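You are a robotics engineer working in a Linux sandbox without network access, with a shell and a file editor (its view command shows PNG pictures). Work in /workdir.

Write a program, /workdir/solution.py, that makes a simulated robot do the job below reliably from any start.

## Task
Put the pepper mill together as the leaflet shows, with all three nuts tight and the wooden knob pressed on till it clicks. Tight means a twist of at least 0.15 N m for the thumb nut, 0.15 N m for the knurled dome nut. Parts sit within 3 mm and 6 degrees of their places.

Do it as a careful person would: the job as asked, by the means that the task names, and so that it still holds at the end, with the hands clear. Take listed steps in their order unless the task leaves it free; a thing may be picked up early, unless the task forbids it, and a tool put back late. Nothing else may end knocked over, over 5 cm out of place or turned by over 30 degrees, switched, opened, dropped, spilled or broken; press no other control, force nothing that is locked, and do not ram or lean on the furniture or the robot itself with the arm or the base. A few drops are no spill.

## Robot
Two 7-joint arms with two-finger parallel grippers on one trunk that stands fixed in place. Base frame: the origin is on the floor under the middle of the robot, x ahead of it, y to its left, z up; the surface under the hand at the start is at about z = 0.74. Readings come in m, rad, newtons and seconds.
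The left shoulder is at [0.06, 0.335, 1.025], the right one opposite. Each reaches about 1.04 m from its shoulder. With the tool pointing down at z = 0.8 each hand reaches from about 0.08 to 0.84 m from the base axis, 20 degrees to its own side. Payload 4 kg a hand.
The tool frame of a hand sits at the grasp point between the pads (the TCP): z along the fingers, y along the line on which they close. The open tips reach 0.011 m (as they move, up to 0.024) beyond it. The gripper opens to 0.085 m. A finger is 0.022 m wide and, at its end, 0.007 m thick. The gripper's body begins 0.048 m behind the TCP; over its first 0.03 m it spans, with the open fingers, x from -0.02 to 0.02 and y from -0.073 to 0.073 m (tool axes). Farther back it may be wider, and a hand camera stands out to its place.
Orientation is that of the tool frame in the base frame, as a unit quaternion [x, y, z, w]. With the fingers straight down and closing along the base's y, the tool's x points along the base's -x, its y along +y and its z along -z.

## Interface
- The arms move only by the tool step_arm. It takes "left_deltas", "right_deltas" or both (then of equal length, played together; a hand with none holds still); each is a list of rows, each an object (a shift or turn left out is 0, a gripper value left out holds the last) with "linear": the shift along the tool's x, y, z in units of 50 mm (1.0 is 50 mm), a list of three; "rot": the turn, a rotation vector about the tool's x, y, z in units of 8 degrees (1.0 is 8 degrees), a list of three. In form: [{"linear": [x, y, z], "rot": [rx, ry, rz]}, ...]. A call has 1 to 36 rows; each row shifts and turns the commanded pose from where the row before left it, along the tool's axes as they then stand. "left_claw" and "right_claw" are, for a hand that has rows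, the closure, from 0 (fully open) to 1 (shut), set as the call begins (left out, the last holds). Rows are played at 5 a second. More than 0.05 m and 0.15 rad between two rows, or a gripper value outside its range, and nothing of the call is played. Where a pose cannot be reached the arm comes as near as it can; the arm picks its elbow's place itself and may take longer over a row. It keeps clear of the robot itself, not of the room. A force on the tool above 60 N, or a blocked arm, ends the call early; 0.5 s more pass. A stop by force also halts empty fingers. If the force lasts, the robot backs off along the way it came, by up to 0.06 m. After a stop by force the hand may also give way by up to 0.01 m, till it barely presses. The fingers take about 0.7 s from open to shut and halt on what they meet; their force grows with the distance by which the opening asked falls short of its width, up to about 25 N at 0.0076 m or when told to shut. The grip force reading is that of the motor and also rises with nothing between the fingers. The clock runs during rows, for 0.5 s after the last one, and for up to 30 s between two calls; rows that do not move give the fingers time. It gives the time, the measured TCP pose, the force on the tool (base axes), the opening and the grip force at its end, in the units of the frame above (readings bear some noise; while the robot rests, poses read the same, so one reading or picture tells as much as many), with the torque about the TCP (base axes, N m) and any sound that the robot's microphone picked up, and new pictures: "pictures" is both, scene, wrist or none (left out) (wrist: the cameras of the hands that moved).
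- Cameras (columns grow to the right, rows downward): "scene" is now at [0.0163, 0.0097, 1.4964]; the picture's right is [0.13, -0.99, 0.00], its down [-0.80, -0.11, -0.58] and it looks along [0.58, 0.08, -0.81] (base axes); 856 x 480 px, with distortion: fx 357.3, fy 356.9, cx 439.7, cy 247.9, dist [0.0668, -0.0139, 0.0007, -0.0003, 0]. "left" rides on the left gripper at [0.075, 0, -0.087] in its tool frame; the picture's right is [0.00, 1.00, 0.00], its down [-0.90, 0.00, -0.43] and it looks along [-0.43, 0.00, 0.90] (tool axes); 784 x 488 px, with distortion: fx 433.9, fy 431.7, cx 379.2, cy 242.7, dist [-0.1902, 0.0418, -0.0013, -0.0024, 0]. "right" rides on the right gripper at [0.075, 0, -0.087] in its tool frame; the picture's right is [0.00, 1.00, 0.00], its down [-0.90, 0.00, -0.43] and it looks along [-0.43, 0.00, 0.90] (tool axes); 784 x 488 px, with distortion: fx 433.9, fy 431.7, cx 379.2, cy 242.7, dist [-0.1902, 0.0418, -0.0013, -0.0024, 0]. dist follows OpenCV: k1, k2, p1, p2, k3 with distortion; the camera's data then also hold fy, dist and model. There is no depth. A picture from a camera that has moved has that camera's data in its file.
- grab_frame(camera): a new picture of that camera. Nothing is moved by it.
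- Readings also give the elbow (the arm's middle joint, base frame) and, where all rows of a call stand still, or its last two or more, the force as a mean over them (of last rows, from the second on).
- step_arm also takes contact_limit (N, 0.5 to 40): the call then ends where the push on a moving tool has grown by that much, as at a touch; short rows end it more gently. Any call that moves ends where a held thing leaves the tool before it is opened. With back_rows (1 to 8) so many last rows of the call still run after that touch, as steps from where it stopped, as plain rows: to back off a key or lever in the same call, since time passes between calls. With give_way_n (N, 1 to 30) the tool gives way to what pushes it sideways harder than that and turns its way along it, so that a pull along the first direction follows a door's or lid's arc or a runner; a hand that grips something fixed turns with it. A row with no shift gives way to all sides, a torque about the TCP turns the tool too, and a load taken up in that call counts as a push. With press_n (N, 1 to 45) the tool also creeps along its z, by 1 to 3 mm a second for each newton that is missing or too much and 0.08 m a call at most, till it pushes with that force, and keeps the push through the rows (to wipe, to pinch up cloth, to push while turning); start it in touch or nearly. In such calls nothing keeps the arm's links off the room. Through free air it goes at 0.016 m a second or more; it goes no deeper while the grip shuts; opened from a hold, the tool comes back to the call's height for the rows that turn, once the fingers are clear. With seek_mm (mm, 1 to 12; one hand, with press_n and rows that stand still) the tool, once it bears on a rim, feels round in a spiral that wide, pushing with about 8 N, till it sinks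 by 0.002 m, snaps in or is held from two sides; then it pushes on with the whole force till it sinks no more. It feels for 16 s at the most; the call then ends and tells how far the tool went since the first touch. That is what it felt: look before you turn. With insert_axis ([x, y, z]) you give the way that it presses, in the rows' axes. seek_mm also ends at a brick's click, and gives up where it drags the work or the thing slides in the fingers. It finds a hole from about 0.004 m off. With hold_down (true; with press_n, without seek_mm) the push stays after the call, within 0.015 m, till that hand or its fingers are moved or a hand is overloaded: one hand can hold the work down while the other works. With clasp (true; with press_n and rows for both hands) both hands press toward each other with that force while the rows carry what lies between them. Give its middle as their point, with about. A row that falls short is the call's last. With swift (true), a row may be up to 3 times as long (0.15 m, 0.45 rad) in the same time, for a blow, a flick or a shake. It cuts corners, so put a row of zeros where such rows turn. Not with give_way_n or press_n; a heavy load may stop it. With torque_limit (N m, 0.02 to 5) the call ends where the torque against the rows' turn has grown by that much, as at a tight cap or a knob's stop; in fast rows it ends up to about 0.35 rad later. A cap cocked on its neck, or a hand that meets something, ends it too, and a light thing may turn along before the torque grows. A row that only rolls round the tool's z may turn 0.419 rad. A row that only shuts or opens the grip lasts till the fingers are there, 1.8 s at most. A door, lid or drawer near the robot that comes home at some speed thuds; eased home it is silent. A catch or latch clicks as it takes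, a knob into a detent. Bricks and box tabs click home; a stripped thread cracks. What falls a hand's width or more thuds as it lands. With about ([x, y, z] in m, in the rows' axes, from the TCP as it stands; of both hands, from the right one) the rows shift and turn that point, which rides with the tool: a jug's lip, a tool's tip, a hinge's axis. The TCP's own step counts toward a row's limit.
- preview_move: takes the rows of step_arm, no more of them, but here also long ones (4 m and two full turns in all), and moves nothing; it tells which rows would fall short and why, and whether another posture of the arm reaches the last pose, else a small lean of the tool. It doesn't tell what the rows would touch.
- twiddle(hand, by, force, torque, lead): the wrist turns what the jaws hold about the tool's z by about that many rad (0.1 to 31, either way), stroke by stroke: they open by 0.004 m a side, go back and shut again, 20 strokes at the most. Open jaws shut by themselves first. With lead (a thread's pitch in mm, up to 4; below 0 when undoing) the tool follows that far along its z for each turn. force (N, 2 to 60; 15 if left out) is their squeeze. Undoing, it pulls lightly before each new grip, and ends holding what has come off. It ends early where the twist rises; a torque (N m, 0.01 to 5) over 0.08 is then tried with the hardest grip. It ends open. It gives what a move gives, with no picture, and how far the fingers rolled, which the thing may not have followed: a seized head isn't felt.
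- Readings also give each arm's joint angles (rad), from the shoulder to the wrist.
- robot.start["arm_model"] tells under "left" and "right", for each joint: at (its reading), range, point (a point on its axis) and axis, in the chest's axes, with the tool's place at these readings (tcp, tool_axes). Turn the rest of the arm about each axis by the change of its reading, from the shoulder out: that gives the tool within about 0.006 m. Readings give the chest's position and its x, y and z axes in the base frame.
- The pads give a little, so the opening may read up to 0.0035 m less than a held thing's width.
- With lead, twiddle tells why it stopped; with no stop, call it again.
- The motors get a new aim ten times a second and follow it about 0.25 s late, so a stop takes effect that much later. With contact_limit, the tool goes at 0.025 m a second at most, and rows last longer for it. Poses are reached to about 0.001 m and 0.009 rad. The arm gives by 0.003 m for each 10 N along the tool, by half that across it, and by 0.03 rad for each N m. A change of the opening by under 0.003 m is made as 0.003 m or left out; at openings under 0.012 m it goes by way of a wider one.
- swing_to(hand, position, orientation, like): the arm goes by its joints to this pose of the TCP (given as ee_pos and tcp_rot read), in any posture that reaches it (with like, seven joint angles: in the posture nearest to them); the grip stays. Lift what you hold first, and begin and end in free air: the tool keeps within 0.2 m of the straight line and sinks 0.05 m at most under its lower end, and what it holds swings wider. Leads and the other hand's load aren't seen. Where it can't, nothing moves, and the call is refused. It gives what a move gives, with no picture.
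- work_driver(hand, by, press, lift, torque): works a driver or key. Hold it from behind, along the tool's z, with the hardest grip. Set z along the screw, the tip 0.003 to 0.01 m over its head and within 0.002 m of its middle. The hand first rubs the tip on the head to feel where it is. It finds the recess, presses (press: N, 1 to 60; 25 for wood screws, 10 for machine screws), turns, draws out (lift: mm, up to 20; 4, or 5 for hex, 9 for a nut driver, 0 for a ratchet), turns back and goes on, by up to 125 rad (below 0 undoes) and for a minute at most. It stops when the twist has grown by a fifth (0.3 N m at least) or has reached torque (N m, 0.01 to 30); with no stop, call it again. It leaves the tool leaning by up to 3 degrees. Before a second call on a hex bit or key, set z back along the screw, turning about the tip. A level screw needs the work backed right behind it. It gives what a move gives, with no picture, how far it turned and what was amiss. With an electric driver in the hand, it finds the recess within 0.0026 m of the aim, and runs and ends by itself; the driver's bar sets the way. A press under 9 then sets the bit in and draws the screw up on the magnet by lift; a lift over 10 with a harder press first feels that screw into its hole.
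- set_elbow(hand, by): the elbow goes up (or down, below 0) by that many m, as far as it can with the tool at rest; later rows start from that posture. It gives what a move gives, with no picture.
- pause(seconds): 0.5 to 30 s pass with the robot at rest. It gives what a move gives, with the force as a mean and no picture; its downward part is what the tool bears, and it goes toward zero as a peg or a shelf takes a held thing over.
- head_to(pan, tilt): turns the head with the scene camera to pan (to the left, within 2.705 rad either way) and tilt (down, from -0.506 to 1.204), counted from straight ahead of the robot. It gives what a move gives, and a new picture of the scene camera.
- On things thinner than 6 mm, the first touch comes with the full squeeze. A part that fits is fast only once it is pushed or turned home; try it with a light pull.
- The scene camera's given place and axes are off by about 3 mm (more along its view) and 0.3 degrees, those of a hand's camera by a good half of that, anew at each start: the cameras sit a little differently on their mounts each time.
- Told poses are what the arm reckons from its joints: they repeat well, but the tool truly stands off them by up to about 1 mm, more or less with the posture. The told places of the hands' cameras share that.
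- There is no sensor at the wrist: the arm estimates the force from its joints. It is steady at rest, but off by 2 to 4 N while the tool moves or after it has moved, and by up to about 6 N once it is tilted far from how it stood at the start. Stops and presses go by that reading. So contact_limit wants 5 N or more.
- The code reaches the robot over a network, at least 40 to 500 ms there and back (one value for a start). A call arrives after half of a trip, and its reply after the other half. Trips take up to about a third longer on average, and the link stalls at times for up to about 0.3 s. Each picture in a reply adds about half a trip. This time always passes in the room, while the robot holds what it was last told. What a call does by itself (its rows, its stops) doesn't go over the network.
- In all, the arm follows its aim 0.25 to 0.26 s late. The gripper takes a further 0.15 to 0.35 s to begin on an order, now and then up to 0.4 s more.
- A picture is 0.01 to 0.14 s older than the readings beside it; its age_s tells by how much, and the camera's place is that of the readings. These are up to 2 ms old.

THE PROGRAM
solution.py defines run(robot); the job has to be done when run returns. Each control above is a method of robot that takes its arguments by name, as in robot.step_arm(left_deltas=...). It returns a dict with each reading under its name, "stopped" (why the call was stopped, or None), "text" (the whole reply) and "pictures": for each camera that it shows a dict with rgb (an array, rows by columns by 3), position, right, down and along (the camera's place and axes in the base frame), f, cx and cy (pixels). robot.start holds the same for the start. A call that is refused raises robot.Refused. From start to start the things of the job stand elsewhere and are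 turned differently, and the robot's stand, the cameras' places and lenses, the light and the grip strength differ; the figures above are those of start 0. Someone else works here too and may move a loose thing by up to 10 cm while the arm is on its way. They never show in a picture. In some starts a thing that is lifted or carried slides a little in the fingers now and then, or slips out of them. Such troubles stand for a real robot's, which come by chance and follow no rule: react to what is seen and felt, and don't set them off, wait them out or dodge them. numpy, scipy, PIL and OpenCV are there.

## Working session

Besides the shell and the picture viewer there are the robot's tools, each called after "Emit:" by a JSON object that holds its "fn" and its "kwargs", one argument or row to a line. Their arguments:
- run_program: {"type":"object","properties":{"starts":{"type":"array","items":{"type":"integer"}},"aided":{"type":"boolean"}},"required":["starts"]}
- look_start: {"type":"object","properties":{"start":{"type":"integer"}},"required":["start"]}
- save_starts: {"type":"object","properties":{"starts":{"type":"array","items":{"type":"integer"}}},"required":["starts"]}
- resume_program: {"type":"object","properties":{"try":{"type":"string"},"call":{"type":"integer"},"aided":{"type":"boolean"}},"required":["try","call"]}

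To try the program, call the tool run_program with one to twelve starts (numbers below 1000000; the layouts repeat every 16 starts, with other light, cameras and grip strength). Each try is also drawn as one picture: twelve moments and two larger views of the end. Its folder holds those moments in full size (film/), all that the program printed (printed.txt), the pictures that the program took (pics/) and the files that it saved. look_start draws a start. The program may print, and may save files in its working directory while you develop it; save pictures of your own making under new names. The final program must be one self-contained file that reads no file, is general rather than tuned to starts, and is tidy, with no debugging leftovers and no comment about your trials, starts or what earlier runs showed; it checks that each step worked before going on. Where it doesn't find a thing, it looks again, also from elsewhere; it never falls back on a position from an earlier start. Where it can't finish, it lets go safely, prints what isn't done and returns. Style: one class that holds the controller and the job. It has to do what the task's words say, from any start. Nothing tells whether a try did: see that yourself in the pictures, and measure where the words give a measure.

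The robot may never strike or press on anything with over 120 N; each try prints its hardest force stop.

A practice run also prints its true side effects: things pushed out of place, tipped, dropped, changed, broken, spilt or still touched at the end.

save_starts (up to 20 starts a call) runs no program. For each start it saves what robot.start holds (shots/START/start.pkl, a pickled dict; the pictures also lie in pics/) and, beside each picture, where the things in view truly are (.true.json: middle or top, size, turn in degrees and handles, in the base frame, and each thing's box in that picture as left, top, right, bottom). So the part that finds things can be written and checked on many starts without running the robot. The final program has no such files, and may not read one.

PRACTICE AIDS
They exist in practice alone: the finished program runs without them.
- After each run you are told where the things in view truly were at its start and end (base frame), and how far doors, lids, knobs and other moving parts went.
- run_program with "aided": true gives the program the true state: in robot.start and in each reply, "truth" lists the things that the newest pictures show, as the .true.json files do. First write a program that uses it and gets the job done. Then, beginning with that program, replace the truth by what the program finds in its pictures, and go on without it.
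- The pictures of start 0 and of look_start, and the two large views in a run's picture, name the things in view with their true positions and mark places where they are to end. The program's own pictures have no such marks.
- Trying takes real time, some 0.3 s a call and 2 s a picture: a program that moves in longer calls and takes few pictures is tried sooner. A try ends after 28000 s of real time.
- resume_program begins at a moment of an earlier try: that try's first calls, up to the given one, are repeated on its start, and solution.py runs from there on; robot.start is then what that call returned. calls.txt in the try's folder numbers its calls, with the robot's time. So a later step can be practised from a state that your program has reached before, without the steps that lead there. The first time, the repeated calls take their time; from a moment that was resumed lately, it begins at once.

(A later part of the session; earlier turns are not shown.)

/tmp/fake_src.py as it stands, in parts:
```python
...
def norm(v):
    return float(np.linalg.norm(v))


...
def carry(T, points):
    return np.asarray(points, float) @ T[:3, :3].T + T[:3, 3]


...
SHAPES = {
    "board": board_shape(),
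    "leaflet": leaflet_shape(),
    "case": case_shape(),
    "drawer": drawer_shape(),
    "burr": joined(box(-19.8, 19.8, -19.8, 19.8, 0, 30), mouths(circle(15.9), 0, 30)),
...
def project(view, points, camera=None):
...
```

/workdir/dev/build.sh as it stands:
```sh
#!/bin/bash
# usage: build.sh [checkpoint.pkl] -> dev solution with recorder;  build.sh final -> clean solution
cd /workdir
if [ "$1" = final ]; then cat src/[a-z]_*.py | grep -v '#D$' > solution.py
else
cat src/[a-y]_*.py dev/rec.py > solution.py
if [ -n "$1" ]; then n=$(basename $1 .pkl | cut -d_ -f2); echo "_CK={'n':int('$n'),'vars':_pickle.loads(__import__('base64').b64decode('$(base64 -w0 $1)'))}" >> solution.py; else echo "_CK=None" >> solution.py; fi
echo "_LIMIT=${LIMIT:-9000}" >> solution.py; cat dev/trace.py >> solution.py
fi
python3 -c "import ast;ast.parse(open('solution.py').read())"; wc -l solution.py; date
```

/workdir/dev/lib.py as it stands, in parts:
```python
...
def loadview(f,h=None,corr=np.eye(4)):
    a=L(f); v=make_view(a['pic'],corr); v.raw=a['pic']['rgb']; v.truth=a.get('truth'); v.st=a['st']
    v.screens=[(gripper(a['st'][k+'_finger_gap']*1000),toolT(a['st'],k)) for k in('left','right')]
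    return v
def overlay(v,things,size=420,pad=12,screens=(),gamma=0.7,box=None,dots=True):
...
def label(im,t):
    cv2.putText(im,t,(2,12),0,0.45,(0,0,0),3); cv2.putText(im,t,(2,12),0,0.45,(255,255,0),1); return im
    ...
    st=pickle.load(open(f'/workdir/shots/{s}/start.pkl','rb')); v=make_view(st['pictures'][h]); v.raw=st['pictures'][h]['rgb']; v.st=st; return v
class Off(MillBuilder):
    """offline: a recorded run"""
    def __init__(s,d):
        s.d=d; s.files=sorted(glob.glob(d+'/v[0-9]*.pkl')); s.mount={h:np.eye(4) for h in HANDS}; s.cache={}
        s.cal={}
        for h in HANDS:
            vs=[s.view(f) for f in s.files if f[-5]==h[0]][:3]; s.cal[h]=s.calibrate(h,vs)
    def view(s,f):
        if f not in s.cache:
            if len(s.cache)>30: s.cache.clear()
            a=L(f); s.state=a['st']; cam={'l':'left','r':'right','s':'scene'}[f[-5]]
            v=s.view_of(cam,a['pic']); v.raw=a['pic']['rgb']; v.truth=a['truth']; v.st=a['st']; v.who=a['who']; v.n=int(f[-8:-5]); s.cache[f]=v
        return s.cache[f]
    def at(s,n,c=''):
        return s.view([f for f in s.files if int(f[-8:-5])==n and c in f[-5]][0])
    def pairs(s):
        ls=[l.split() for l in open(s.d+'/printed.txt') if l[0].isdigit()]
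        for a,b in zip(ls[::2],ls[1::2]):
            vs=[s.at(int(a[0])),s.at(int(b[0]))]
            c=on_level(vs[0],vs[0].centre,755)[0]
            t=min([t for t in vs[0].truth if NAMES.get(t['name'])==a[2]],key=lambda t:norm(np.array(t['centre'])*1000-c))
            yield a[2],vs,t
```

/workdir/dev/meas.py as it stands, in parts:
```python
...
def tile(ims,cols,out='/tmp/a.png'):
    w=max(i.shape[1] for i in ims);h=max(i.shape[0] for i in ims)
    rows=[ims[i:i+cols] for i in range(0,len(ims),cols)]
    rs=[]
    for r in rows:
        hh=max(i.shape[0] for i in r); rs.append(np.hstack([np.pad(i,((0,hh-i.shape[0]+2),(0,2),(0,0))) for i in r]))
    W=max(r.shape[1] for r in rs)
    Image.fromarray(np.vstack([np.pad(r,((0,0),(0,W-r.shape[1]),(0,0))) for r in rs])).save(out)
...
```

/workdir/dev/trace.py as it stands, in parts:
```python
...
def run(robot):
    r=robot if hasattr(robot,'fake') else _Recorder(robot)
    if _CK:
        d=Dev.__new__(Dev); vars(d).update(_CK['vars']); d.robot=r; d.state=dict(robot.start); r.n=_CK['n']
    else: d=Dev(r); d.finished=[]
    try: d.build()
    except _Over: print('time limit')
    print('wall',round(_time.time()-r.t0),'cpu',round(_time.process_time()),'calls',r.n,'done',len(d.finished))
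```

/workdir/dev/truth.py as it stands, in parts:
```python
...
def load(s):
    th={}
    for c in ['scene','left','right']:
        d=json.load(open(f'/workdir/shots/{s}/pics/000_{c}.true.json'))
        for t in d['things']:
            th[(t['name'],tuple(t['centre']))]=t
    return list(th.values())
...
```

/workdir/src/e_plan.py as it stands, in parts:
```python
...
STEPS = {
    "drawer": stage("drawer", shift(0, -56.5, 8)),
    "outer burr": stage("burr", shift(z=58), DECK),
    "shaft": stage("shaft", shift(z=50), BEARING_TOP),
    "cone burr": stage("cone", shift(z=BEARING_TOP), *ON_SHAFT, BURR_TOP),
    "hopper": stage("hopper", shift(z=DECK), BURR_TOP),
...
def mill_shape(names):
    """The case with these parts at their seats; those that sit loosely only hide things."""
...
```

Emit:
{"fn": "run_program", "kwargs": {
  "starts": [0,1,3,5,8,11,12,14],
  "aided": false
}}

```text
start 0: the program crashed; ended at 0 s after 0 calls; force stops 0; side effects: none; picture: runs/010_start0/film.png
truly, at the start (base frame, m): pepper mill case middle [0.556, 0.093, 0.807], turned -82.0 degrees; mill drawer middle [0.49, 0.434, 0.765], turned 15.0 degrees; square outer burr middle [0.482, 0.286, 0.763], turned 20.0 degrees; mill shaft middle [0.648, 0.279, 0.803], turned -99.0 degrees; cone burr middle [0.702, 0.46, 0.769], turned 162.0 degrees; copper hopper middle [0.653, 0.38, 0.768], turned -99.0 degrees; mill bridge middle [0.687, -0.198, 0.76], turned -90.0 degrees; brass bush middle [0.539, -0.02, 0.748], turned 118.0 degrees; steel collar middle [0.575, -0.2, 0.752], turned -90.0 degrees; mill crank middle [0.635, -0.192, 0.769], turned -90.0 degrees; thumb nut middle [0.645, -0.086, 0.755], turned -44.0 degrees; thumb nut middle [0.587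, -0.144, 0.755], turned 100.0 degrees; knurled dome nut middle [0.41, -0.046, 0.749], turned -45.0 degrees; wooden crank knob middle [0.696, 0.06, 0.757], turned -33.0 degrees; ribbed white board middle [0.595, -0.2, 0.75], turned -90.0 degrees
truly, at the end (base frame, m): pepper mill case middle [0.556, 0.093, 0.807], turned -82.0 degrees; mill drawer middle [0.49, 0.434, 0.765], turned 15.0 degrees; square outer burr middle [0.482, 0.286, 0.763], turned 20.0 degrees; mill shaft middle [0.648, 0.279, 0.803], turned -99.0 degrees; cone burr middle [0.702, 0.46, 0.769], turned 162.0 degrees; copper hopper middle [0.653, 0.38, 0.768], turned -99.0 degrees; mill bridge middle [0.687, -0.198, 0.76], turned -90.0 degrees; brass bush middle [0.539, -0.02, 0.748], turned 118.0 degrees; steel collar middle [0.575, -0.2, 0.752], turned -90.0 degrees; mill crank middle [0.635, -0.192, 0.769], turned -90.0 degrees; thumb nut middle [0.645, -0.086, 0.755], turned -44.0 degrees; thumb nut middle [0.587, -0.144, 0.755], turned 100.0 degrees; knurled dome nut middle [0.41, -0.046, 0.749], turned -45.0 degrees; wooden crank knob middle [0.696, 0.06, 0.757], turned -33.0 degrees; ribbed white board middle [0.595, -0.2, 0.75], turned -90.0 degrees
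Traceback (most recent call last):
  File "solution.py", line 2099, in run
    try: d.build()
         ~~~~~~~^^
  File "solution.py", line 2033, in build
    self.checkpoint(name)  #D
    ~~~~~~~~~~~~~~~^^^^^^
  File "solution.py", line 2084, in checkpoint
    _pickle.dump({k:v for k,v in vars(s).items() if k not in('robot','state')},open(f'ck_{s.robot.n:03d}.pkl','wb')); s.say('CHECKPOINT',tag,s.robot.n,f'cpu {_time.process_time():.0f}')
                                                                                         ^^^^^^^^^^^^^^^
TypeError: unsupported format string passed to function.__format__

start 1: the program crashed; ended at 0 s after 0 calls; force stops 0; side effects: none; picture: runs/010_start1/film.png
truly, at the start (base frame, m): pepper mill case middle [0.557, -0.027, 0.807], turned -66.0 degrees; mill drawer middle [0.48, 0.335, 0.765], turned -20.0 degrees; square outer burr middle [0.506, 0.124, 0.762], turned 54.0 degrees; mill shaft middle [0.68, 0.16, 0.803], turned -90.0 degrees; cone burr middle [0.327, 0.122, 0.761], turned -122.0 degrees; copper hopper middle [0.717, 0.345, 0.766], turned 169.0 degrees; mill bridge middle [0.687, -0.348, 0.76], turned -90.0 degrees; brass bush middle [0.644, -0.175, 0.748], turned -133.0 degrees; steel collar middle [0.575, -0.35, 0.752], turned -90.0 degrees; mill crank middle [0.635, -0.342, 0.769], turned -90.0 degrees; thumb nut middle [0.396, -0.2, 0.747], turned -70.0 degrees; thumb nut middle [0.536, -0.263, 0.755], turned 33.0 degrees; knurled dome nut middle [0.752, -0.381, 0.749], turned 103.0 degrees; wooden crank knob middle [0.484, -0.415, 0.765], turned -130.0 degrees; ribbed white board middle [0.595, -0.35, 0.75], turned -90.0 degrees; large white board middle [0.595, 0.25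, 0.759], turned -90.0 degrees
truly, at the end (base frame, m): pepper mill case middle [0.557, -0.027, 0.807], turned -66.0 degrees; mill drawer middle [0.48, 0.335, 0.765], turned -20.0 degrees; square outer burr middle [0.506, 0.124, 0.762], turned 54.0 degrees; mill shaft middle [0.68, 0.16, 0.803], turned -90.0 degrees; cone burr middle [0.327, 0.122, 0.761], turned -122.0 degrees; copper hopper middle [0.717, 0.345, 0.766], turned 169.0 degrees; mill bridge middle [0.687, -0.348, 0.76], turned -90.0 degrees; brass bush middle [0.644, -0.175, 0.748], turned -133.0 degrees; steel collar middle [0.575, -0.35, 0.752], turned -90.0 degrees; mill crank middle [0.635, -0.342, 0.769], turned -90.0 degrees; thumb nut middle [0.396, -0.2, 0.747], turned -70.0 degrees; thumb nut middle [0.536, -0.263, 0.755], turned 33.0 degrees; knurled dome nut middle [0.752, -0.381, 0.749], turned 103.0 degrees; wooden crank knob middle [0.484, -0.415, 0.765], turned -130.0 degrees; ribbed white board middle [0.595, -0.35, 0.75], turned -90.0 degrees; large white board middle [0.595, 0.25, 0.759], turned -90.0 degrees
Traceback (most recent call last):
  File "solution.py", line 2099, in run
    try: d.build()
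         ~~~~~~~^^
  File "solution.py", line 2033, in build
    self.checkpoint(name)  #D
    ~~~~~~~~~~~~~~~^^^^^^
  File "solution.py", line 2084, in checkpoint
    _pickle.dump({k:v for k,v in vars(s).items() if k not in('robot','state')},open(f'ck_{s.robot.n:03d}.pkl','wb')); s.say('CHECKPOINT',tag,s.robot.n,f'cpu {_time.process_time():.0f}')
                                                                                         ^^^^^^^^^^^^^^^
TypeError: unsupported format string passed to function.__format__

start 3: the program crashed; ended at 0 s after 0 calls; force stops 0; side effects: none; picture: runs/010_start3/film.png
truly, at the start (base frame, m): pepper mill case middle [0.535, 0.022, 0.807], turned -102.0 degrees; mill drawer middle [0.526, 0.377, 0.765], turned -167.0 degrees; square outer burr middle [0.57, 0.217, 0.763], turned -48.0 degrees; mill shaft middle [0.665, 0.271, 0.803], turned -75.0 degrees; cone burr middle [0.649, 0.156, 0.761], turned 89.0 degrees; copper hopper middle [0.643, 0.446, 0.768], turned 2.0 degrees; mill bridge middle [0.687, -0.298, 0.76], turned -90.0 degrees; brass bush middle [0.637, -0.132, 0.748], turned -147.0 degrees; steel collar middle [0.575, -0.3, 0.752], turned -90.0 degrees; mill crank middle [0.635, -0.292, 0.769], turned -90.0 degrees; thumb nut middle [0.459, -0.117, 0.747], turned 85.0 degrees; thumb nut middle [0.501, -0.373, 0.755], turned 142.0 degrees; knurled dome nut middle [0.587, -0.112, 0.749], turned -156.0 degrees; wooden crank knob middle [0.347, -0.105, 0.757], turned 151.0 degrees; ribbed white board middle [0.595, -0.3, 0.75], turned -90.0 degrees; folded orange t-shirt middle [0.555, -0.574, 0.771], turned -89.0 degrees
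truly, at the end (base frame, m): pepper mill case middle [0.535, 0.022, 0.807], turned -102.0 degrees; mill drawer middle [0.526, 0.377, 0.765], turned -167.0 degrees; square outer burr middle [0.57, 0.217, 0.763], turned -48.0 degrees; mill shaft middle [0.665, 0.271, 0.803], turned -75.0 degrees; cone burr middle [0.649, 0.156, 0.761], turned 89.0 degrees; copper hopper middle [0.643, 0.446, 0.768], turned 2.0 degrees; mill bridge middle [0.687, -0.298, 0.76], turned -90.0 degrees; brass bush middle [0.637, -0.132, 0.748], turned -147.0 degrees; steel collar middle [0.575, -0.3, 0.752], turned -90.0 degrees; mill crank middle [0.635, -0.292, 0.769], turned -90.0 degrees; thumb nut middle [0.459, -0.117, 0.747], turned 85.0 degrees; thumb nut middle [0.501, -0.373, 0.755], turned 142.0 degrees; knurled dome nut middle [0.587, -0.112, 0.749], turned -156.0 degrees; wooden crank knob middle [0.347, -0.105, 0.757], turned 151.0 degrees; ribbed white board middle [0.595, -0.3, 0.75], turned -90.0 degrees; folded orange t-shirt middle [0.555, -0.574, 0.771], turned -89.0 degrees
Traceback (most recent call last):
  File "solution.py", line 2099, in run
    try: d.build()
         ~~~~~~~^^
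  File "solution.py", line 2033, in build
    self.checkpoint(name)  #D
    ~~~~~~~~~~~~~~~^^^^^^
  File "solution.py", line 2084, in checkpoint
    _pickle.dump({k:v for k,v in vars(s).items() if k not in('robot','state')},open(f'ck_{s.robot.n:03d}.pkl','wb')); s.say('CHECKPOINT',tag,s.robot.n,f'cpu {_time.process_time():.0f}')
                                                                                         ^^^^^^^^^^^^^^^
TypeError: unsupported format string passed to function.__format__

start 5: the program crashed; ended at 0 s after 0 calls; force stops 0; side effects: none; picture: runs/010_start5/film.png
truly, at the start (base frame, m): pepper mill case middle [0.587, 0.022, 0.807], turned -80.0 degrees; mill drawer middle [0.517, 0.418, 0.764], turned -20.0 degrees; square outer burr middle [0.453, 0.227, 0.755], turned -41.0 degrees; mill shaft middle [0.73, 0.26, 0.803], turned -90.0 degrees; cone burr middle [0.509, 0.3, 0.765], turned -69.0 degrees; copper hopper middle [0.699, 0.454, 0.768], turned 169.0 degrees; mill bridge middle [0.737, -0.248, 0.76], turned -90.0 degrees; brass bush middle [0.582, -0.279, 0.756], turned 88.0 degrees; steel collar middle [0.625, -0.25, 0.752], turned -90.0 degrees; mill crank middle [0.685, -0.242, 0.769], turned -90.0 degrees; thumb nut middle [0.41, -0.026, 0.747], turned 140.0 degrees; thumb nut middle [0.718, -0.002, 0.747], turned 127.0 degrees; knurled dome nut middle [0.648, -0.102, 0.749], turned 180.0 degrees; wooden crank knob middle [0.596, -0.104, 0.757], turned 75.0 degrees; ribbed white board middle [0.645, -0.25, 0.75], turned -90.0 degrees; folded orange t-shirt middle [0.605, -0.524, 0.771], turned -89.0 degrees
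truly, at the end (base frame, m): pepper mill case middle [0.587, 0.022, 0.807], turned -80.0 degrees; mill drawer middle [0.517, 0.418, 0.764], turned -20.0 degrees; square outer burr middle [0.453, 0.227, 0.755], turned -41.0 degrees; mill shaft middle [0.73, 0.26, 0.803], turned -90.0 degrees; cone burr middle [0.509, 0.3, 0.765], turned -69.0 degrees; copper hopper middle [0.699, 0.454, 0.768], turned 169.0 degrees; mill bridge middle [0.737, -0.248, 0.76], turned -90.0 degrees; brass bush middle [0.582, -0.279, 0.756], turned 88.0 degrees; steel collar middle [0.625, -0.25, 0.752], turned -90.0 degrees; mill crank middle [0.685, -0.242, 0.769], turned -90.0 degrees; thumb nut middle [0.41, -0.026, 0.747], turned 140.0 degrees; thumb nut middle [0.718, -0.002, 0.747], turned 127.0 degrees; knurled dome nut middle [0.648, -0.102, 0.749], turned 180.0 degrees; wooden crank knob middle [0.596, -0.104, 0.757], turned 75.0 degrees; ribbed white board middle [0.645, -0.25, 0.75], turned -90.0 degrees; folded orange t-shirt middle [0.605, -0.524, 0.771], turned -89.0 degrees
Traceback (most recent call last):
  File "solution.py", line 2099, in run
    try: d.build()
         ~~~~~~~^^
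  File "solution.py", line 2033, in build
    self.checkpoint(name)  #D
    ~~~~~~~~~~~~~~~^^^^^^
  File "solution.py", line 2084, in checkpoint
    _pickle.dump({k:v for k,v in vars(s).items() if k not in('robot','state')},open(f'ck_{s.robot.n:03d}.pkl','wb')); s.say('CHECKPOINT',tag,s.robot.n,f'cpu {_time.process_time():.0f}')
                                                                                         ^^^^^^^^^^^^^^^
TypeError: unsupported format string passed to function.__format__

start 8: the program crashed; ended at 0 s after 0 calls; force stops 0; side effects: none; picture: runs/010_start8/film.png
truly, at the start (base frame, m): pepper mill case middle [0.671, 0.061, 0.807], turned -90.0 degrees; mill drawer middle [0.632, 0.373, 0.765], turned -87.0 degrees; square outer burr middle [0.767, 0.493, 0.755], turned 83.0 degrees; mill shaft middle [0.767, 0.231, 0.803], turned -87.0 degrees; cone burr middle [0.603, 0.255, 0.769], turned 130.0 degrees; copper hopper middle [0.766, 0.396, 0.768], turned -140.0 degrees; mill bridge middle [0.787, -0.248, 0.76], turned -90.0 degrees; brass bush middle [0.547, -0.269, 0.748], turned 168.0 degrees; steel collar middle [0.675, -0.25, 0.752], turned -90.0 degrees; mill crank middle [0.735, -0.242, 0.769], turned -90.0 degrees; thumb nut middle [0.623, -0.323, 0.755], turned -15.0 degrees; thumb nut middle [0.762, -0.085, 0.747], turned 150.0 degrees; knurled dome nut middle [0.446, -0.228, 0.749], turned 144.0 degrees; wooden crank knob middle [0.481, -0.367, 0.757], turned 33.0 degrees; ribbed white board middle [0.695, -0.25, 0.75], turned -90.0 degrees; large white board middle [0.678, 0.317, 0.759], turned -87.0 degrees
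truly, at the end (base frame, m): pepper mill case middle [0.671, 0.061, 0.807], turned -90.0 degrees; mill drawer middle [0.632, 0.373, 0.765], turned -87.0 degrees; square outer burr middle [0.767, 0.493, 0.755], turned 83.0 degrees; mill shaft middle [0.767, 0.231, 0.803], turned -87.0 degrees; cone burr middle [0.603, 0.255, 0.769], turned 130.0 degrees; copper hopper middle [0.766, 0.396, 0.768], turned -140.0 degrees; mill bridge middle [0.787, -0.248, 0.76], turned -90.0 degrees; brass bush middle [0.547, -0.269, 0.748], turned 168.0 degrees; steel collar middle [0.675, -0.25, 0.752], turned -90.0 degrees; mill crank middle [0.735, -0.242, 0.769], turned -90.0 degrees; thumb nut middle [0.623, -0.323, 0.755], turned -15.0 degrees; thumb nut middle [0.762, -0.085, 0.747], turned 150.0 degrees; knurled dome nut middle [0.446, -0.228, 0.749], turned 144.0 degrees; wooden crank knob middle [0.481, -0.367, 0.757], turned 33.0 degrees; ribbed white board middle [0.695, -0.25, 0.75], turned -90.0 degrees; large white board middle [0.678, 0.317, 0.759], turned -87.0 degrees
Traceback (most recent call last):
  File "solution.py", line 2099, in run
    try: d.build()
         ~~~~~~~^^
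  File "solution.py", line 2033, in build
    self.checkpoint(name)  #D
    ~~~~~~~~~~~~~~~^^^^^^
  File "solution.py", line 2084, in checkpoint
    _pickle.dump({k:v for k,v in vars(s).items() if k not in('robot','state')},open(f'ck_{s.robot.n:03d}.pkl','wb')); s.say('CHECKPOINT',tag,s.robot.n,f'cpu {_time.process_time():.0f}')
                                                                                         ^^^^^^^^^^^^^^^
TypeError: unsupported format string passed to function.__format__

start 11: the program crashed; ended at 0 s after 0 calls; force stops 0; side effects: none; picture: runs/010_start11/film.png
truly, at the start (base frame, m): pepper mill case middle [0.614, -0.041, 0.807], turned -104.0 degrees; mill drawer middle [0.5, 0.314, 0.764], turned -18.0 degrees; square outer burr middle [0.854, 0.253, 0.755], turned 44.0 degrees; mill shaft middle [0.712, 0.146, 0.803], turned -91.0 degrees; cone burr middle [0.639, 0.19, 0.769], turned -85.0 degrees; copper hopper middle [0.659, 0.333, 0.768], turned -129.0 degrees; mill bridge middle [0.737, -0.348, 0.76], turned -90.0 degrees; brass bush middle [0.508, -0.162, 0.748], turned -161.0 degrees; steel collar middle [0.625, -0.35, 0.752], turned -90.0 degrees; mill crank middle [0.685, -0.342, 0.769], turned -90.0 degrees; thumb nut middle [0.42, 0.007, 0.747], turned 162.0 degrees; thumb nut middle [0.422, -0.079, 0.747], turned 86.0 degrees; knurled dome nut middle [0.578, -0.328, 0.757], turned 166.0 degrees; wooden crank knob middle [0.542, -0.21, 0.752], turned 31.0 degrees; ribbed white board middle [0.645, -0.35, 0.75], turned -90.0 degrees; folded orange t-shirt middle [0.605, -0.624, 0.771], turned -89.0 degrees
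truly, at the end (base frame, m): pepper mill case middle [0.614, -0.041, 0.807], turned -104.0 degrees; mill drawer middle [0.5, 0.314, 0.764], turned -18.0 degrees; square outer burr middle [0.854, 0.253, 0.755], turned 44.0 degrees; mill shaft middle [0.712, 0.146, 0.803], turned -91.0 degrees; cone burr middle [0.639, 0.19, 0.769], turned -85.0 degrees; copper hopper middle [0.659, 0.333, 0.768], turned -129.0 degrees; mill bridge middle [0.737, -0.348, 0.76], turned -90.0 degrees; brass bush middle [0.508, -0.162, 0.748], turned -161.0 degrees; steel collar middle [0.625, -0.35, 0.752], turned -90.0 degrees; mill crank middle [0.685, -0.342, 0.769], turned -90.0 degrees; thumb nut middle [0.42, 0.007, 0.747], turned 162.0 degrees; thumb nut middle [0.422, -0.079, 0.747], turned 86.0 degrees; knurled dome nut middle [0.578, -0.328, 0.757], turned 166.0 degrees; wooden crank knob middle [0.542, -0.21, 0.752], turned 31.0 degrees; ribbed white board middle [0.645, -0.35, 0.75], turned -90.0 degrees; folded orange t-shirt middle [0.605, -0.624, 0.771], turned -89.0 degrees
Traceback (most recent call last):
  File "solution.py", line 2099, in run
    try: d.build()
         ~~~~~~~^^
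  File "solution.py", line 2033, in build
    self.checkpoint(name)  #D
    ~~~~~~~~~~~~~~~^^^^^^
  File "solution.py", line 2084, in checkpoint
    _pickle.dump({k:v for k,v in vars(s).items() if k not in('robot','state')},open(f'ck_{s.robot.n:03d}.pkl','wb')); s.say('CHECKPOINT',tag,s.robot.n,f'cpu {_time.process_time():.0f}')
                                                                                         ^^^^^^^^^^^^^^^
TypeError: unsupported format string passed to function.__format__

start 12: the program crashed; ended at 0 s after 0 calls; force stops 0; side effects: none; picture: runs/010_start12/film.png
truly, at the start (base frame, m): pepper mill case middle [0.53, 0.036, 0.807], turned -90.0 degrees; mill drawer middle [0.347, 0.311, 0.757], turned -171.0 degrees; square outer burr middle [0.453, 0.306, 0.763], turned 89.0 degrees; mill shaft middle [0.626, 0.217, 0.803], turned -105.0 degrees; cone burr middle [0.472, 0.21, 0.764], turned -15.0 degrees; copper hopper middle [0.704, 0.324, 0.766], turned 126.0 degrees; mill bridge middle [0.687, -0.298, 0.76], turned -90.0 degrees; brass bush middle [0.661, -0.068, 0.748], turned 33.0 degrees; steel collar middle [0.575, -0.3, 0.752], turned -90.0 degrees; mill crank middle [0.635, -0.292, 0.769], turned -90.0 degrees; thumb nut middle [0.53, -0.351, 0.755], turned 36.0 degrees; thumb nut middle [0.64, -0.428, 0.751], turned -6.0 degrees; knurled dome nut middle [0.672, -0.173, 0.755], turned 60.0 degrees; wooden crank knob middle [0.458, -0.366, 0.752], turned -119.0 degrees; large white board middle [0.567, 0.326, 0.759], turned -105.0 degrees; ribbed white board middle [0.595, -0.3, 0.75], turned -90.0 degrees
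truly, at the end (base frame, m): pepper mill case middle [0.53, 0.036, 0.807], turned -90.0 degrees; mill drawer middle [0.347, 0.311, 0.757], turned -171.0 degrees; square outer burr middle [0.453, 0.306, 0.763], turned 89.0 degrees; mill shaft middle [0.626, 0.217, 0.803], turned -105.0 degrees; cone burr middle [0.472, 0.21, 0.764], turned -15.0 degrees; copper hopper middle [0.704, 0.324, 0.766], turned 126.0 degrees; mill bridge middle [0.687, -0.298, 0.76], turned -90.0 degrees; brass bush middle [0.661, -0.068, 0.748], turned 33.0 degrees; steel collar middle [0.575, -0.3, 0.752], turned -90.0 degrees; mill crank middle [0.635, -0.292, 0.769], turned -90.0 degrees; thumb nut middle [0.53, -0.351, 0.755], turned 36.0 degrees; thumb nut middle [0.64, -0.428, 0.751], turned -6.0 degrees; knurled dome nut middle [0.672, -0.173, 0.755], turned 60.0 degrees; wooden crank knob middle [0.458, -0.366, 0.752], turned -119.0 degrees; large white board middle [0.567, 0.326, 0.759], turned -105.0 degrees; ribbed white board middle [0.595, -0.3, 0.75], turned -90.0 degrees
Traceback (most recent call last):
  File "solution.py", line 2099, in run
    try: d.build()
         ~~~~~~~^^
  File "solution.py", line 2033, in build
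    self.checkpoint(name)  #D
    ~~~~~~~~~~~~~~~^^^^^^
  File "solution.py", line 2084, in checkpoint
    _pickle.dump({k:v for k,v in vars(s).items() if k not in('robot','state')},open(f'ck_{s.robot.n:03d}.pkl','wb')); s.say('CHECKPOINT',tag,s.robot.n,f'cpu {_time.process_time():.0f}')
                                                                                         ^^^^^^^^^^^^^^^
TypeError: unsupported format string passed to function.__format__

start 14: the program crashed; ended at 0 s after 0 calls; force stops 0; side effects: none; picture: runs/010_start14/film.png
truly, at the start (base frame, m): pepper mill case middle [0.518, 0.111, 0.807], turned -81.0 degrees; mill drawer middle [0.568, 0.533, 0.764], turned -2.0 degrees; square outer burr middle [0.575, 0.292, 0.763], turned -160.0 degrees; mill shaft middle [0.68, 0.31, 0.803], turned -90.0 degrees; cone burr middle [0.413, 0.321, 0.761], turned -158.0 degrees; copper hopper middle [0.767, 0.451, 0.76], turned 88.0 degrees; mill bridge middle [0.674, -0.205, 0.76], turned -87.0 degrees; brass bush middle [0.559, -0.081, 0.75], turned -7.0 degrees; steel collar middle [0.562, -0.213, 0.752], turned -87.0 degrees; mill crank middle [0.622, -0.202, 0.769], turned -87.0 degrees; thumb nut middle [0.644, 0.183, 0.747], turned -29.0 degrees; thumb nut middle [0.529, -0.326, 0.755], turned 146.0 degrees; knurled dome nut middle [0.497, -0.039, 0.749], turned -17.0 degrees; wooden crank knob middle [0.47, -0.252, 0.765], turned -116.0 degrees; large white board middle [0.595, 0.4, 0.759], turned -90.0 degrees; ribbed white board middle [0.582, -0.212, 0.75], turned -87.0 degrees
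truly, at the end (base frame, m): pepper mill case middle [0.518, 0.111, 0.807], turned -81.0 degrees; mill drawer middle [0.568, 0.533, 0.764], turned -2.0 degrees; square outer burr middle [0.575, 0.292, 0.763], turned -160.0 degrees; mill shaft middle [0.68, 0.31, 0.803], turned -90.0 degrees; cone burr middle [0.413, 0.321, 0.761], turned -158.0 degrees; copper hopper middle [0.767, 0.451, 0.76], turned 88.0 degrees; mill bridge middle [0.674, -0.205, 0.76], turned -87.0 degrees; brass bush middle [0.559, -0.081, 0.75], turned -7.0 degrees; steel collar middle [0.562, -0.213, 0.752], turned -87.0 degrees; mill crank middle [0.622, -0.202, 0.769], turned -87.0 degrees; thumb nut middle [0.644, 0.183, 0.747], turned -29.0 degrees; thumb nut middle [0.529, -0.326, 0.755], turned 146.0 degrees; knurled dome nut middle [0.497, -0.039, 0.749], turned -17.0 degrees; wooden crank knob middle [0.47, -0.252, 0.765], turned -116.0 degrees; large white board middle [0.595, 0.4, 0.759], turned -90.0 degrees; ribbed white board middle [0.582, -0.212, 0.75], turned -87.0 degrees
Traceback (most recent call last):
  File "solution.py", line 2099, in run
    try: d.build()
         ~~~~~~~^^
  File "solution.py", line 2033, in build
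    self.checkpoint(name)  #D
    ~~~~~~~~~~~~~~~^^^^^^
  File "solution.py", line 2084, in checkpoint
    _pickle.dump({k:v for k,v in vars(s).items() if k not in('robot','state')},open(f'ck_{s.robot.n:03d}.pkl','wb')); s.say('CHECKPOINT',tag,s.robot.n,f'cpu {_time.process_time():.0f}')
                                                                                         ^^^^^^^^^^^^^^^
TypeError: unsupported format string passed to function.__format__
```

```bash
cd /workdir && rm -rf runs/010_*; sed -i "s/robot if hasattr(robot,'fake') else/robot if type(robot).__name__=='Fake' else/" dev/trace.py && LIMIT=200 dev/build.sh
```

```text
2101 solution.py
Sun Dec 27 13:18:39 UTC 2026
```

Emit:
{"fn": "run_program", "kwargs": {
  "starts": [0],
  "aided": false
}}

```text
start 0: the program ran to its end; ended at 108 s after 44 calls; force stops 0; side effects: mill drawer is still touched; picture: runs/011_start0/film.png
truly, at the start (base frame, m): pepper mill case middle [0.556, 0.093, 0.807], turned -82.0 degrees; mill drawer middle [0.49, 0.434, 0.765], turned 15.0 degrees; square outer burr middle [0.482, 0.286, 0.763], turned 20.0 degrees; mill shaft middle [0.648, 0.279, 0.803], turned -99.0 degrees; cone burr middle [0.702, 0.46, 0.769], turned 162.0 degrees; copper hopper middle [0.653, 0.38, 0.768], turned -99.0 degrees; mill bridge middle [0.687, -0.198, 0.76], turned -90.0 degrees; brass bush middle [0.539, -0.02, 0.748], turned 118.0 degrees; steel collar middle [0.575, -0.2, 0.752], turned -90.0 degrees; mill crank middle [0.635, -0.192, 0.769], turned -90.0 degrees; thumb nut middle [0.645, -0.086, 0.755], turned -44.0 degrees; thumb nut middle [0.587, -0.144, 0.755], turned 100.0 degrees; knurled dome nut middle [0.41, -0.046, 0.749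], turned -45.0 degrees; wooden crank knob middle [0.696, 0.06, 0.757], turned -33.0 degrees; ribbed white board middle [0.595, -0.2, 0.75], turned -90.0 degrees
truly, at the end (base frame, m): pepper mill case middle [0.563, 0.092, 0.807], turned -85.0 degrees; mill drawer middle [0.427, 0.086, 0.766], turned -85.0 degrees; square outer burr middle [0.482, 0.286, 0.763], turned 20.0 degrees; mill shaft middle [0.648, 0.279, 0.803], turned -99.0 degrees; cone burr middle [0.702, 0.46, 0.769], turned 162.0 degrees; copper hopper middle [0.653, 0.38, 0.768], turned -99.0 degrees; brass bush middle [0.539, -0.02, 0.748], turned 118.0 degrees; mill crank middle [0.635, -0.192, 0.769], turned -90.0 degrees; thumb nut middle [0.645, -0.086, 0.755], turned -44.0 degrees; thumb nut middle [0.587, -0.144, 0.755], turned 100.0 degrees; knurled dome nut middle [0.41, -0.046, 0.749], turned -45.0 degrees; wooden crank knob middle [0.696, 0.06, 0.757], turned -33.0 degrees; ribbed white board middle [0.595, -0.2, 0.75], turned -90.0 degrees; large white board middle [0.577, 0.381, 0.759], turned -99.0 degrees; folded orange t-shirt middle [0.555, -0.474, 0.771], turned -89.0 degrees; folded grey t-shirt middle [0.565, -0.47, 0.75], turned -91.0 degrees
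44 TROUBLE drawer the drawer did not go in
time limit
wall 246 cpu 69 calls 44 done 0
```

```bash
cd /workdir && cut -c1-260 runs/011_start0/log.txt | sed 's/<assemble<persist<build//; s/ q67=\[[^]]*\]//g'; ls runs/011_start0 | head -80 | tr '\n' ' '
```

```text
   # CHECKPOINT drawer 0 cpu 1
1 t=3.1 w=4 step_arm travel<overview<survey {'left_deltas': 10, 'left_claw': 0.0, 'right_deltas': 10, 'right_claw': 0.0} l:[385.0, 181.9, 1000.6] F[1.9, 1.8, 1.7] g85.3/0.0 r:[387.5, -326.4, 1000.4] F[0.0, -1.1, 1.2] g
2 t=3.1 w=6 grab_frame overview<survey {'camera': 'left'} 
3 t=3.1 w=9 grab_frame overview<survey {'camera': 'right'} 
4 t=7.2 w=13 step_arm travel<overview<survey {'left_deltas': 10, 'left_claw': 0.0, 'right_deltas': 10, 'right_claw': 0.0} l:[390.4, 413.2, 999.8] F[1.1, 1.8, 0.7] g85.3/0.0 r:[384.8, -95.1, 1000.8] F[-0.5, -0.6, 0.2] g
5 t=7.2 w=17 grab_frame overview<survey {'camera': 'left'} 
6 t=7.2 w=19 grab_frame overview<survey {'camera': 'right'} 
7 t=10.9 w=23 step_arm travel<overview<survey {'left_deltas': 8, 'left_claw': 0.0, 'right_deltas': 8, 'right_claw': 0.0} l:[564.3, 389.0, 995.9] F[0.9, 2.3, -0.1] g85.3/0.1 r:[549.9, -85.6, 995.7] F[-0.4, -0.3, -0.2] g8
8 t=10.9 w=25 grab_frame overview<survey {'camera': 'left'} 
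9 t=10.9 w=28 grab_frame overview<survey {'camera': 'right'} 
10 t=14.8 w=32 step_arm travel<overview<survey {'left_deltas': 9, 'left_claw': 0.0, 'right_deltas': 9, 'right_claw': 0.0} l:[551.7, 167.0, 995.7] F[0.2, 2.1, 1.6] g85.3/0.2 r:[557.9, -305.8, 995.7] F[-0.8, -0.6, 0.0] g
11 t=14.8 w=35 grab_frame overview<survey {'camera': 'left'} 
12 t=14.8 w=38 grab_frame overview<survey {'camera': 'right'} 
13 t=18.3 w=42 step_arm travel<overview<survey {'left_deltas': 7, 'left_claw': 0.0, 'right_deltas': 7, 'right_claw': 0.0} l:[678.2, 140.6, 976.0] F[2.3, 3.1, 0.2] g85.3/0.0 r:[688.6, -271.0, 976.2] F[-2.4, -0.7, 0.6] g
14 t=18.3 w=44 grab_frame overview<survey {'camera': 'left'} 
15 t=18.3 w=46 grab_frame overview<survey {'camera': 'right'} 
16 t=22.1 w=51 step_arm travel<overview<survey {'left_deltas': 9, 'left_claw': 0.0, 'right_deltas': 9, 'right_claw': 0.0} l:[697.7, 349.6, 975.9] F[2.2, 2.7, 1.9] g85.3/0.0 r:[672.6, -63.1, 975.7] F[-1.0, -0.2, 0.2] g8
17 t=22.1 w=54 grab_frame overview<survey {'camera': 'left'} 
18 t=22.1 w=56 grab_frame overview<survey {'camera': 'right'} 
   # calibrate left 0.83 [0.5 1.1 0.6] [0.2 0.3]
   # calibrate right 0.83 [-1.8 -0.4  2.2] [0.2 0.3]
   # survey case 0.42 [550.   91.5 740.7] -82.06
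   # survey cone 0.77 [700.4 459.  768.9] T0 y-0
   # survey nut 0.73 [ 587.1 -142.8  754.5] T0 y0
   # survey bridge 0.68 [ 687.6 -196.8  759.4] T0 y90
   # survey crank 0.63 [ 635.3 -191.6  769.1] T0 y-90
   # survey shaft 0.63 [647.4 278.8 802.7] T0 y-99
   # survey nut 0.57 [644.8 -84.9 755.2] T0 y0
   # survey collar 0.56 [ 575.2 -199.1  751.3] T0 y0
   # survey drawer 0.52 [489.8 432.9 764.9] T0 y14
   # survey bush 0.52 [537.7 -20.2 750.5] T0 y-0
   # survey knob 0.51 [693.1  60.3 762. ] T0 y0
   # survey hopper 0.48 [652.  378.8 767.8] T0 y0
   # survey burr 0.33 [481.5 285.5 762.5] T0 y20
   # survey dome 0.31 [410.1 -45.7 750.2] T0 y25
19 t=61.2 w=146 step_arm travel<park<study<inspect<find<fetch {'right_deltas': 36} r:[349.3, -499.7, 1040.1] F[-1.5, -0.3, 0.3] g85.3/0.1 
20 t=62.3 w=148 step_arm travel<park<study<inspect<find<fetch {'right_deltas': 1} r:[349.4, -499.6, 1040.0] F[-1.6, -0.2, 0.4] g85.3/0.1 
21 t=65.2 w=151 step_arm travel<study<inspect<find<fetch<assemble {'left_deltas': 10, 'left_claw': 0.0} l:[473.5, 404.1, 891.5] F[2.3, 1.7, 2.6] g85.3/0.2 
22 t=65.2 w=153 grab_frame study<inspect<find<fetch<assemble<persist {'camera': 'left'} 
23 t=70.1 w=158 step_arm travel<study<inspect<find<fetch<assemble {'left_deltas': 17, 'left_claw': 0.0} l:[521.5, 421.5, 891.7] F[-0.6, 2.4, 1.5] g85.3/0.0 
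24 t=70.1 w=161 grab_frame study<inspect<find<fetch<assemble<persist {'camera': 'left'} 
   # match drawer 0.60 [489.5 432.6 765.1] T0 y15 | 0.55 [489.5 432.6 765.1] T0 y15 | 0.06 [497.9 372.4 759.2] T0 y7 |
   # plan drawer left 0.29 [523.  399.1 789.7] lean 0 yaw -165 grip [24.   3.2 41.6] goal [382.1  43.8 791.6] lean 0 yaw 98
25 t=77.1 w=171 step_arm travel<bring<take<fetch<assemble<persist {'left_deltas': 9, 'left_claw': 0.755} l:[524.1, 398.8, 844.1] F[1.5, 2.5, 3.3] g20.9/0.0 
26 t=77.1 w=174 grab_frame take<fetch {'camera': 'left'} 
   # sight drawer [ 0.   0.4 -0.4] 0.63 0.77 0.67
27 t=80.5 w=179 step_arm steer<take<fetch {'left_deltas': 9, 'contact_limit': 8} l:[523.6, 400.3, 802.8] F[0.0, 0.3, 3.0] g20.9/0.0 
28 t=82.0 w=181 step_arm steer<take<fetch {'left_deltas': 3, 'contact_limit': 8} l:[523.7, 398.7, 789.2] F[1.5, 2.2, 2.1] g20.9/0.0 
29 t=82.0 w=183 grab_frame take<fetch {'camera': 'left'} 
   # sight drawer [-0.3  0.2 -0.1] 0.70 0.62
30 t=84.2 w=186 step_arm set_fingers<take<fetch {'left_deltas': 1, 'left_claw': 1.0} l:[523.8, 398.7, 789.2] F[1.7, 2.4, 2.2] g7.1/24.6 
   # gripped drawer 7.10 [-23.7   3.2  42.1] [-24.    3.2  41.6]
31 t=86.1 w=190 step_arm take<fetch {'left_deltas': 5} l:[523.8, 399.2, 828.9] F[0.3, 0.3, 0.2] g6.9/24.9 
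32 t=90.6 w=200 step_arm travel<bring<fit {'left_deltas': 18} l:[382.5, 44.2, 821.2] F[0.9, 2.4, 2.4] g6.9/25.1 
   # watch right [330   0  62] 4.25
33 t=94.5 w=208 step_arm travel<watch<fit {'right_deltas': 14, 'right_claw': 0.0} r:[483.0, -97.0, 898.3] F[-0.8, 0.6, -0.2] g85.3/0.0 
34 t=94.5 w=210 grab_frame gauge<fit {'camera': 'left'} 
35 t=94.5 w=213 grab_frame gauge<fit {'camera': 'right'} 
   # gauge drawer case 0.66 d[-0.8  1.   0.6] 0.2 | HELD 0.70 [   1.3 -176.5   39.9] lean[-0.1 -1.1] y-0.5 d[ 0.8 -0.  -1.5]
36 t=98.5 w=219 step_arm steer<slide_in<fit {'left_deltas': 6, 'contact_limit': 6.0} l:[382.5, 45.5, 796.0] F[0.4, 1.6, 0.0] g6.9/24.7 
37 t=98.5 w=222 grab_frame gauge<slide_in<fit {'camera': 'left'} 
38 t=98.5 w=225 grab_frame gauge<slide_in<fit {'camera': 'right'} 
   # gauge drawer case 0.69 d[-0.3 -0.3  0.7] 0.0 | HELD 0.69 [   0.  -176.4   14.9] lean[-0.5 -0.5] y-0.0 d[ 0.2 -0.1 -0.5]
39 t=101.9 w=230 step_arm steer<slide_in<fit {'left_deltas': 2, 'contact_limit': 6.0} l:[383.7, 45.1, 791.1] F[1.7, 2.1, 0.3] g6.9/24.8 
40 t=102.9 w=231 step_arm steer<slide_in<fit {'left_deltas': 1, 'contact_limit': 6.0} l:[385.2, 45.2, 791.7] F[1.3, 1.5, 0.5] g6.9/25.0 
41 t=104.8 w=236 step_arm steer<slide_in<fit {'left_deltas': 5, 'contact_limit': 7} l:[408.4, 49.0, 791.1] F[-1.0, 1.5, 1.0] g7.1/25.0 
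42 t=104.8 w=239 grab_frame gauge<slide_in<fit {'camera': 'left'} 
43 t=104.8 w=241 grab_frame gauge<slide_in<fit {'camera': 'right'} 
   # gauge drawer case 0.65 d[-0.4  7.2  1.2] -3.4 | HELD 0.65 [   9.9 -157.    11.6] lean[-0.2  1.4] y3.5 d[ 0.8 -0.1 -1.8]
44 t=108.3 w=246 step_arm fit {'left_deltas': 4} l:[387.6, 58.5, 791.0] F[1.5, 1.1, 0.8] g6.9/25.1 
   # TROUBLE drawer the drawer did not go in
   # CHECKPOINT trouble 44 cpu 69
calls.txt ck_000.pkl ck_044.pkl film film.png g035.pkl g038.pkl g043.pkl log.txt pics printed.txt solution.py v000l.pkl v000r.pkl v000s.pkl v002l.pkl v003r.pkl v005l.pkl v006r.pkl v008l.pkl v009r.pkl v011l.pkl v012r.pkl v014l.pkl v015r.pkl v017l.pkl v018r.pkl v022l.pkl v024l.pkl v026l.pkl v029l.pkl v034l.pkl v035r.pkl v037l.pkl v038r.pkl v042l.pkl v043r.pkl 
```

```bash
cd /workdir && cat dev/meas.py | head -30; cat > dev/gv.py <<'E'
"""gv.py run n [n...] : overlay of gauge results -> /tmp/a.png ; env RAW=1 no dots, SIZE, ZOOM=x,y,z,r (case frame)"""
from lib import *
import os
def things_of(g):
    names=g['names']; sh=[mill_shape(tuple(o for o in g['fitted'] if o not in names))]+[SHAPES[STEPS[o].kind] for o in names]+([SHAPES[g['held']]] if g['held'] else [])
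    return sh
def gviews(d,g):
    vs=[]
    for n,T in zip(g['ns'],g['cams']):
        f=glob.glob(f'{d}/v{n:03d}?.pkl')[0]; h={'l':'left','r':'right'}[f[-5]]; v=loadview(f,corr=g['mount'][h]); v.T0=v.T; v.T=T; v.screens+=[(SHAPES[k],P) for k,P in g['screens']]; v.hand=h; vs.append(v)
    return vs
if __name__=='__main__':
    d='/workdir/runs/'+sys.argv[1]; ims=[]
    for n in sys.argv[2:]:
        g=pickle.load(open(f'{d}/g{int(n):03d}.pkl','rb')); th=list(zip(things_of(g),g['poses']))
        for v in gviews(d,g):
            box=None
            if 'ZOOM' in os.environ:
                *c,r=map(float,os.environ['ZOOM'].split(',')); p=carry(g['poses'][0],c); q=project(v,p); k=r*v.focal[0]/norm(p-v.T[:3,3]); box=(*(q-k),*(q+k))
            ims.append(label(overlay(v,th,int(os.environ.get('SIZE',600)),box=box,dots='RAW' not in os.environ),f"{n} {g['name']} {v.hand}"))
    tile(ims,int(os.environ.get('COLS',2)))
E
SIZE=760 dev/py gv.py 011_start0 38 43
```

```text
import numpy as np, cv2, pickle
from scipy.spatial.transform import Rotation as Rot
from PIL import Image
def L(f):
    a=pickle.load(open(f if f.endswith('.pkl') else f+'.pkl','rb'))
    if 'png' in a['pic']: a['pic']['rgb']=cv2.imdecode(a['pic']['png'],1)
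    return a
def proj(pic,P):
    R=np.stack([pic['right'],pic['down'],pic['along']]); q=(P-pic['position'])@R.T
    x,y=q[...,0]/q[...,2],q[...,1]/q[...,2]; k1,k2,p1,p2,k3=pic['dist']; r=x*x+y*y; g=1+r*(k1+r*(k2+r*k3))
    return np.stack([pic['f']*(x*g+2*p1*x*y+p2*(r+2*x*x))+pic['cx'],pic['fy']*(y*g+p1*(r+2*y*y)+2*p2*x*y)+pic['cy']],-1)
def rect(pic,o,u,v,ur,vr,s=6,step=10,gamma=1):
    """plane o+a*u+b*v (mm), grid every step mm; v is up"""
    a=np.arange(ur[0],ur[1],1/s); b=np.arange(vr[1],vr[0],-1/s)
    P=np.asarray(o)+(a[None,:,None]*np.asarray(u)+b[:,None,None]*np.asarray(v))/1000
    m=proj(pic,P).astype(np.float32); im=cv2.remap(pic['rgb'],m[...,0],m[...,1],cv2.INTER_CUBIC)
    im=(255*(im/255.)**gamma).astype(np.uint8)
    ov=im.copy()
    for x in range(int(np.ceil(ur[0]/step))*step,int(ur[1]),step):
        c=int(round((x-ur[0])*s)); cv2.line(ov,(c,0),(c,im.shape[0]),(0,255,255),1); cv2.putText(im,str(x),(c+2,10),0,0.35,(0,255,0),1);cv2.putText(ov,str(x),(c+2,10),0,0.35,(0,255,0),1)
    for y in range(int(np.ceil(vr[0]/step))*step,int(vr[1]),step):
        c=int(round((vr[1]-y)*s)); cv2.line(ov,(0,c),(im.shape[1],c),(0,255,255),1); cv2.putText(im,str(y),(2,c-2),0,0.35,(0,255,0),1);cv2.putText(ov,str(y),(2,c-2),0,0.35,(0,255,0),1)
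    return cv2.addWeighted(im,0.65,ov,0.35,0)
def tile(ims,cols,out='/tmp/a.png'):
    w=max(i.shape[1] for i in ims);h=max(i.shape[0] for i in ims)
    rows=[ims[i:i+cols] for i in range(0,len(ims),cols)]
    rs=[]
    for r in rows:
        hh=max(i.shape[0] for i in r); rs.append(np.hstack([np.pad(i,((0,hh-i.shape[0]+2),(0,2),(0,0))) for i in r]))
    W=max(r.shape[1] for r in rs)Traceback (most recent call last):
  File "/workdir/dev/gv.py", line 2, in <module>
    from lib import *
  File "/workdir/dev/lib.py", line 2, in <module>
    for f in sorted(glob.glob('/workdir/src/[a-y]_*.py')): exec(compile(open(f).read(),f,'exec'))
                                                                ~~~~~~~^^^^^^^^^^^^^^^^^^^^^^^^^
  File "/workdir/src/l_find.py", line 3
    def overview(self):
IndentationError: unexpected indent
```

View /tmp/a.png

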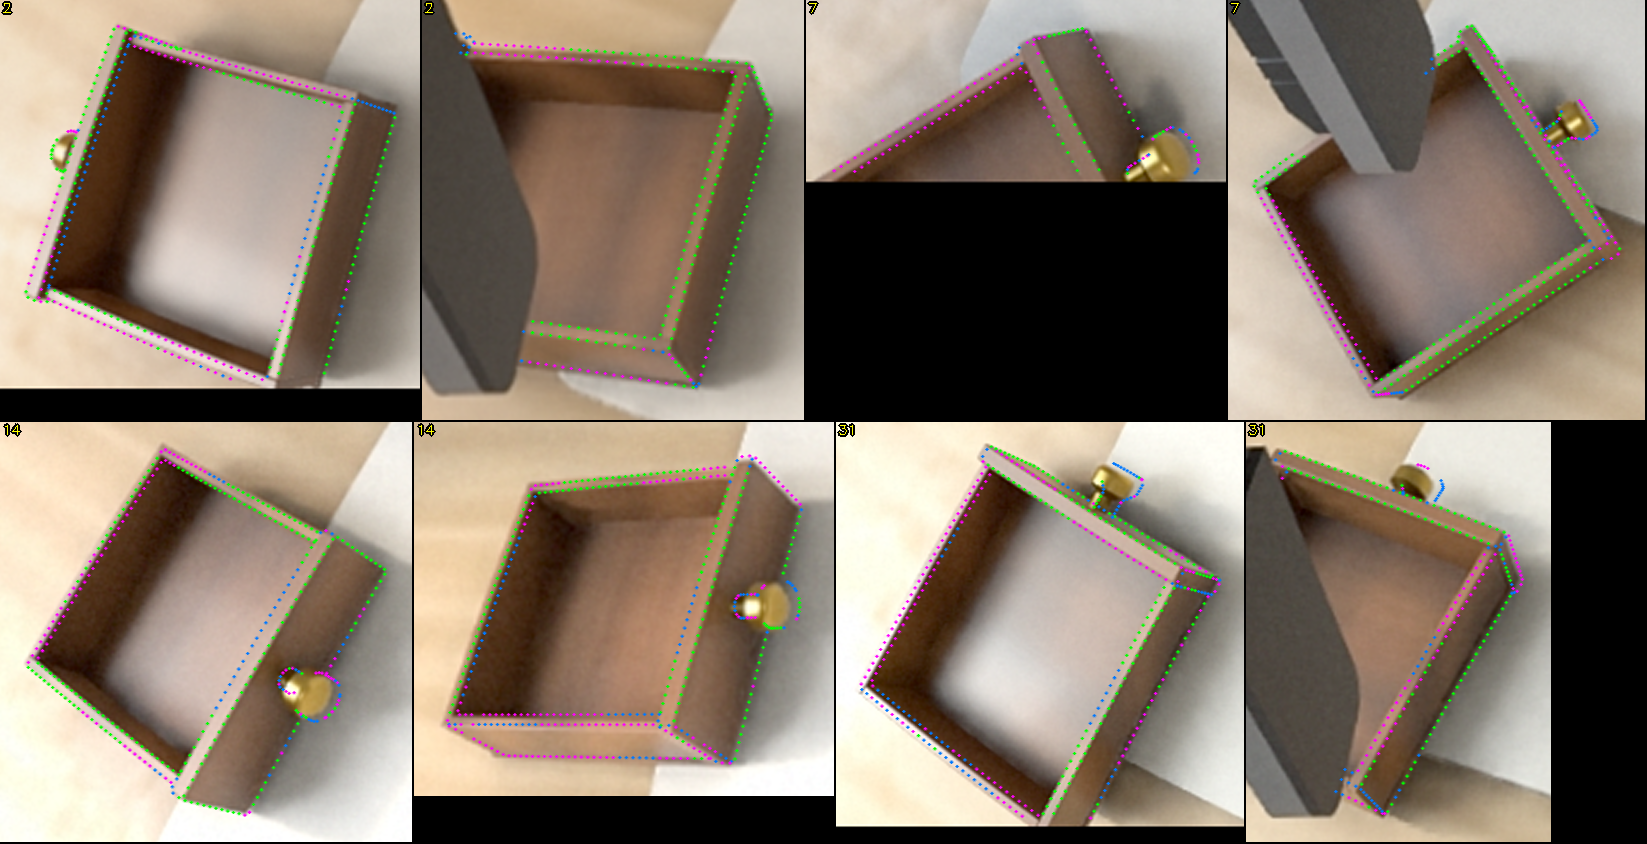

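```bash
cd /workdir && python3 - <<'E'
s=open('dev/lib.py').read()
s=s.replace("""for f in sorted(glob.glob('/workdir/src/[a-y]_*.py')): exec(compile(open(f).read(),f,'exec'))""","""_src=''.join(open(f).read() for f in sorted(glob.glob('/workdir/src/[a-y]_*.py'))); open('/tmp/lib_src.py','w').write(_src); exec(compile(_src,'/tmp/lib_src.py','exec'))""")
s=s[:s.index('class Off(')]
open('dev/lib.py','w').write(s)
E
rm /tmp/a.png; SIZE=700 dev/py gv.py 011_start0 38 43
```

```text
(no output)
```

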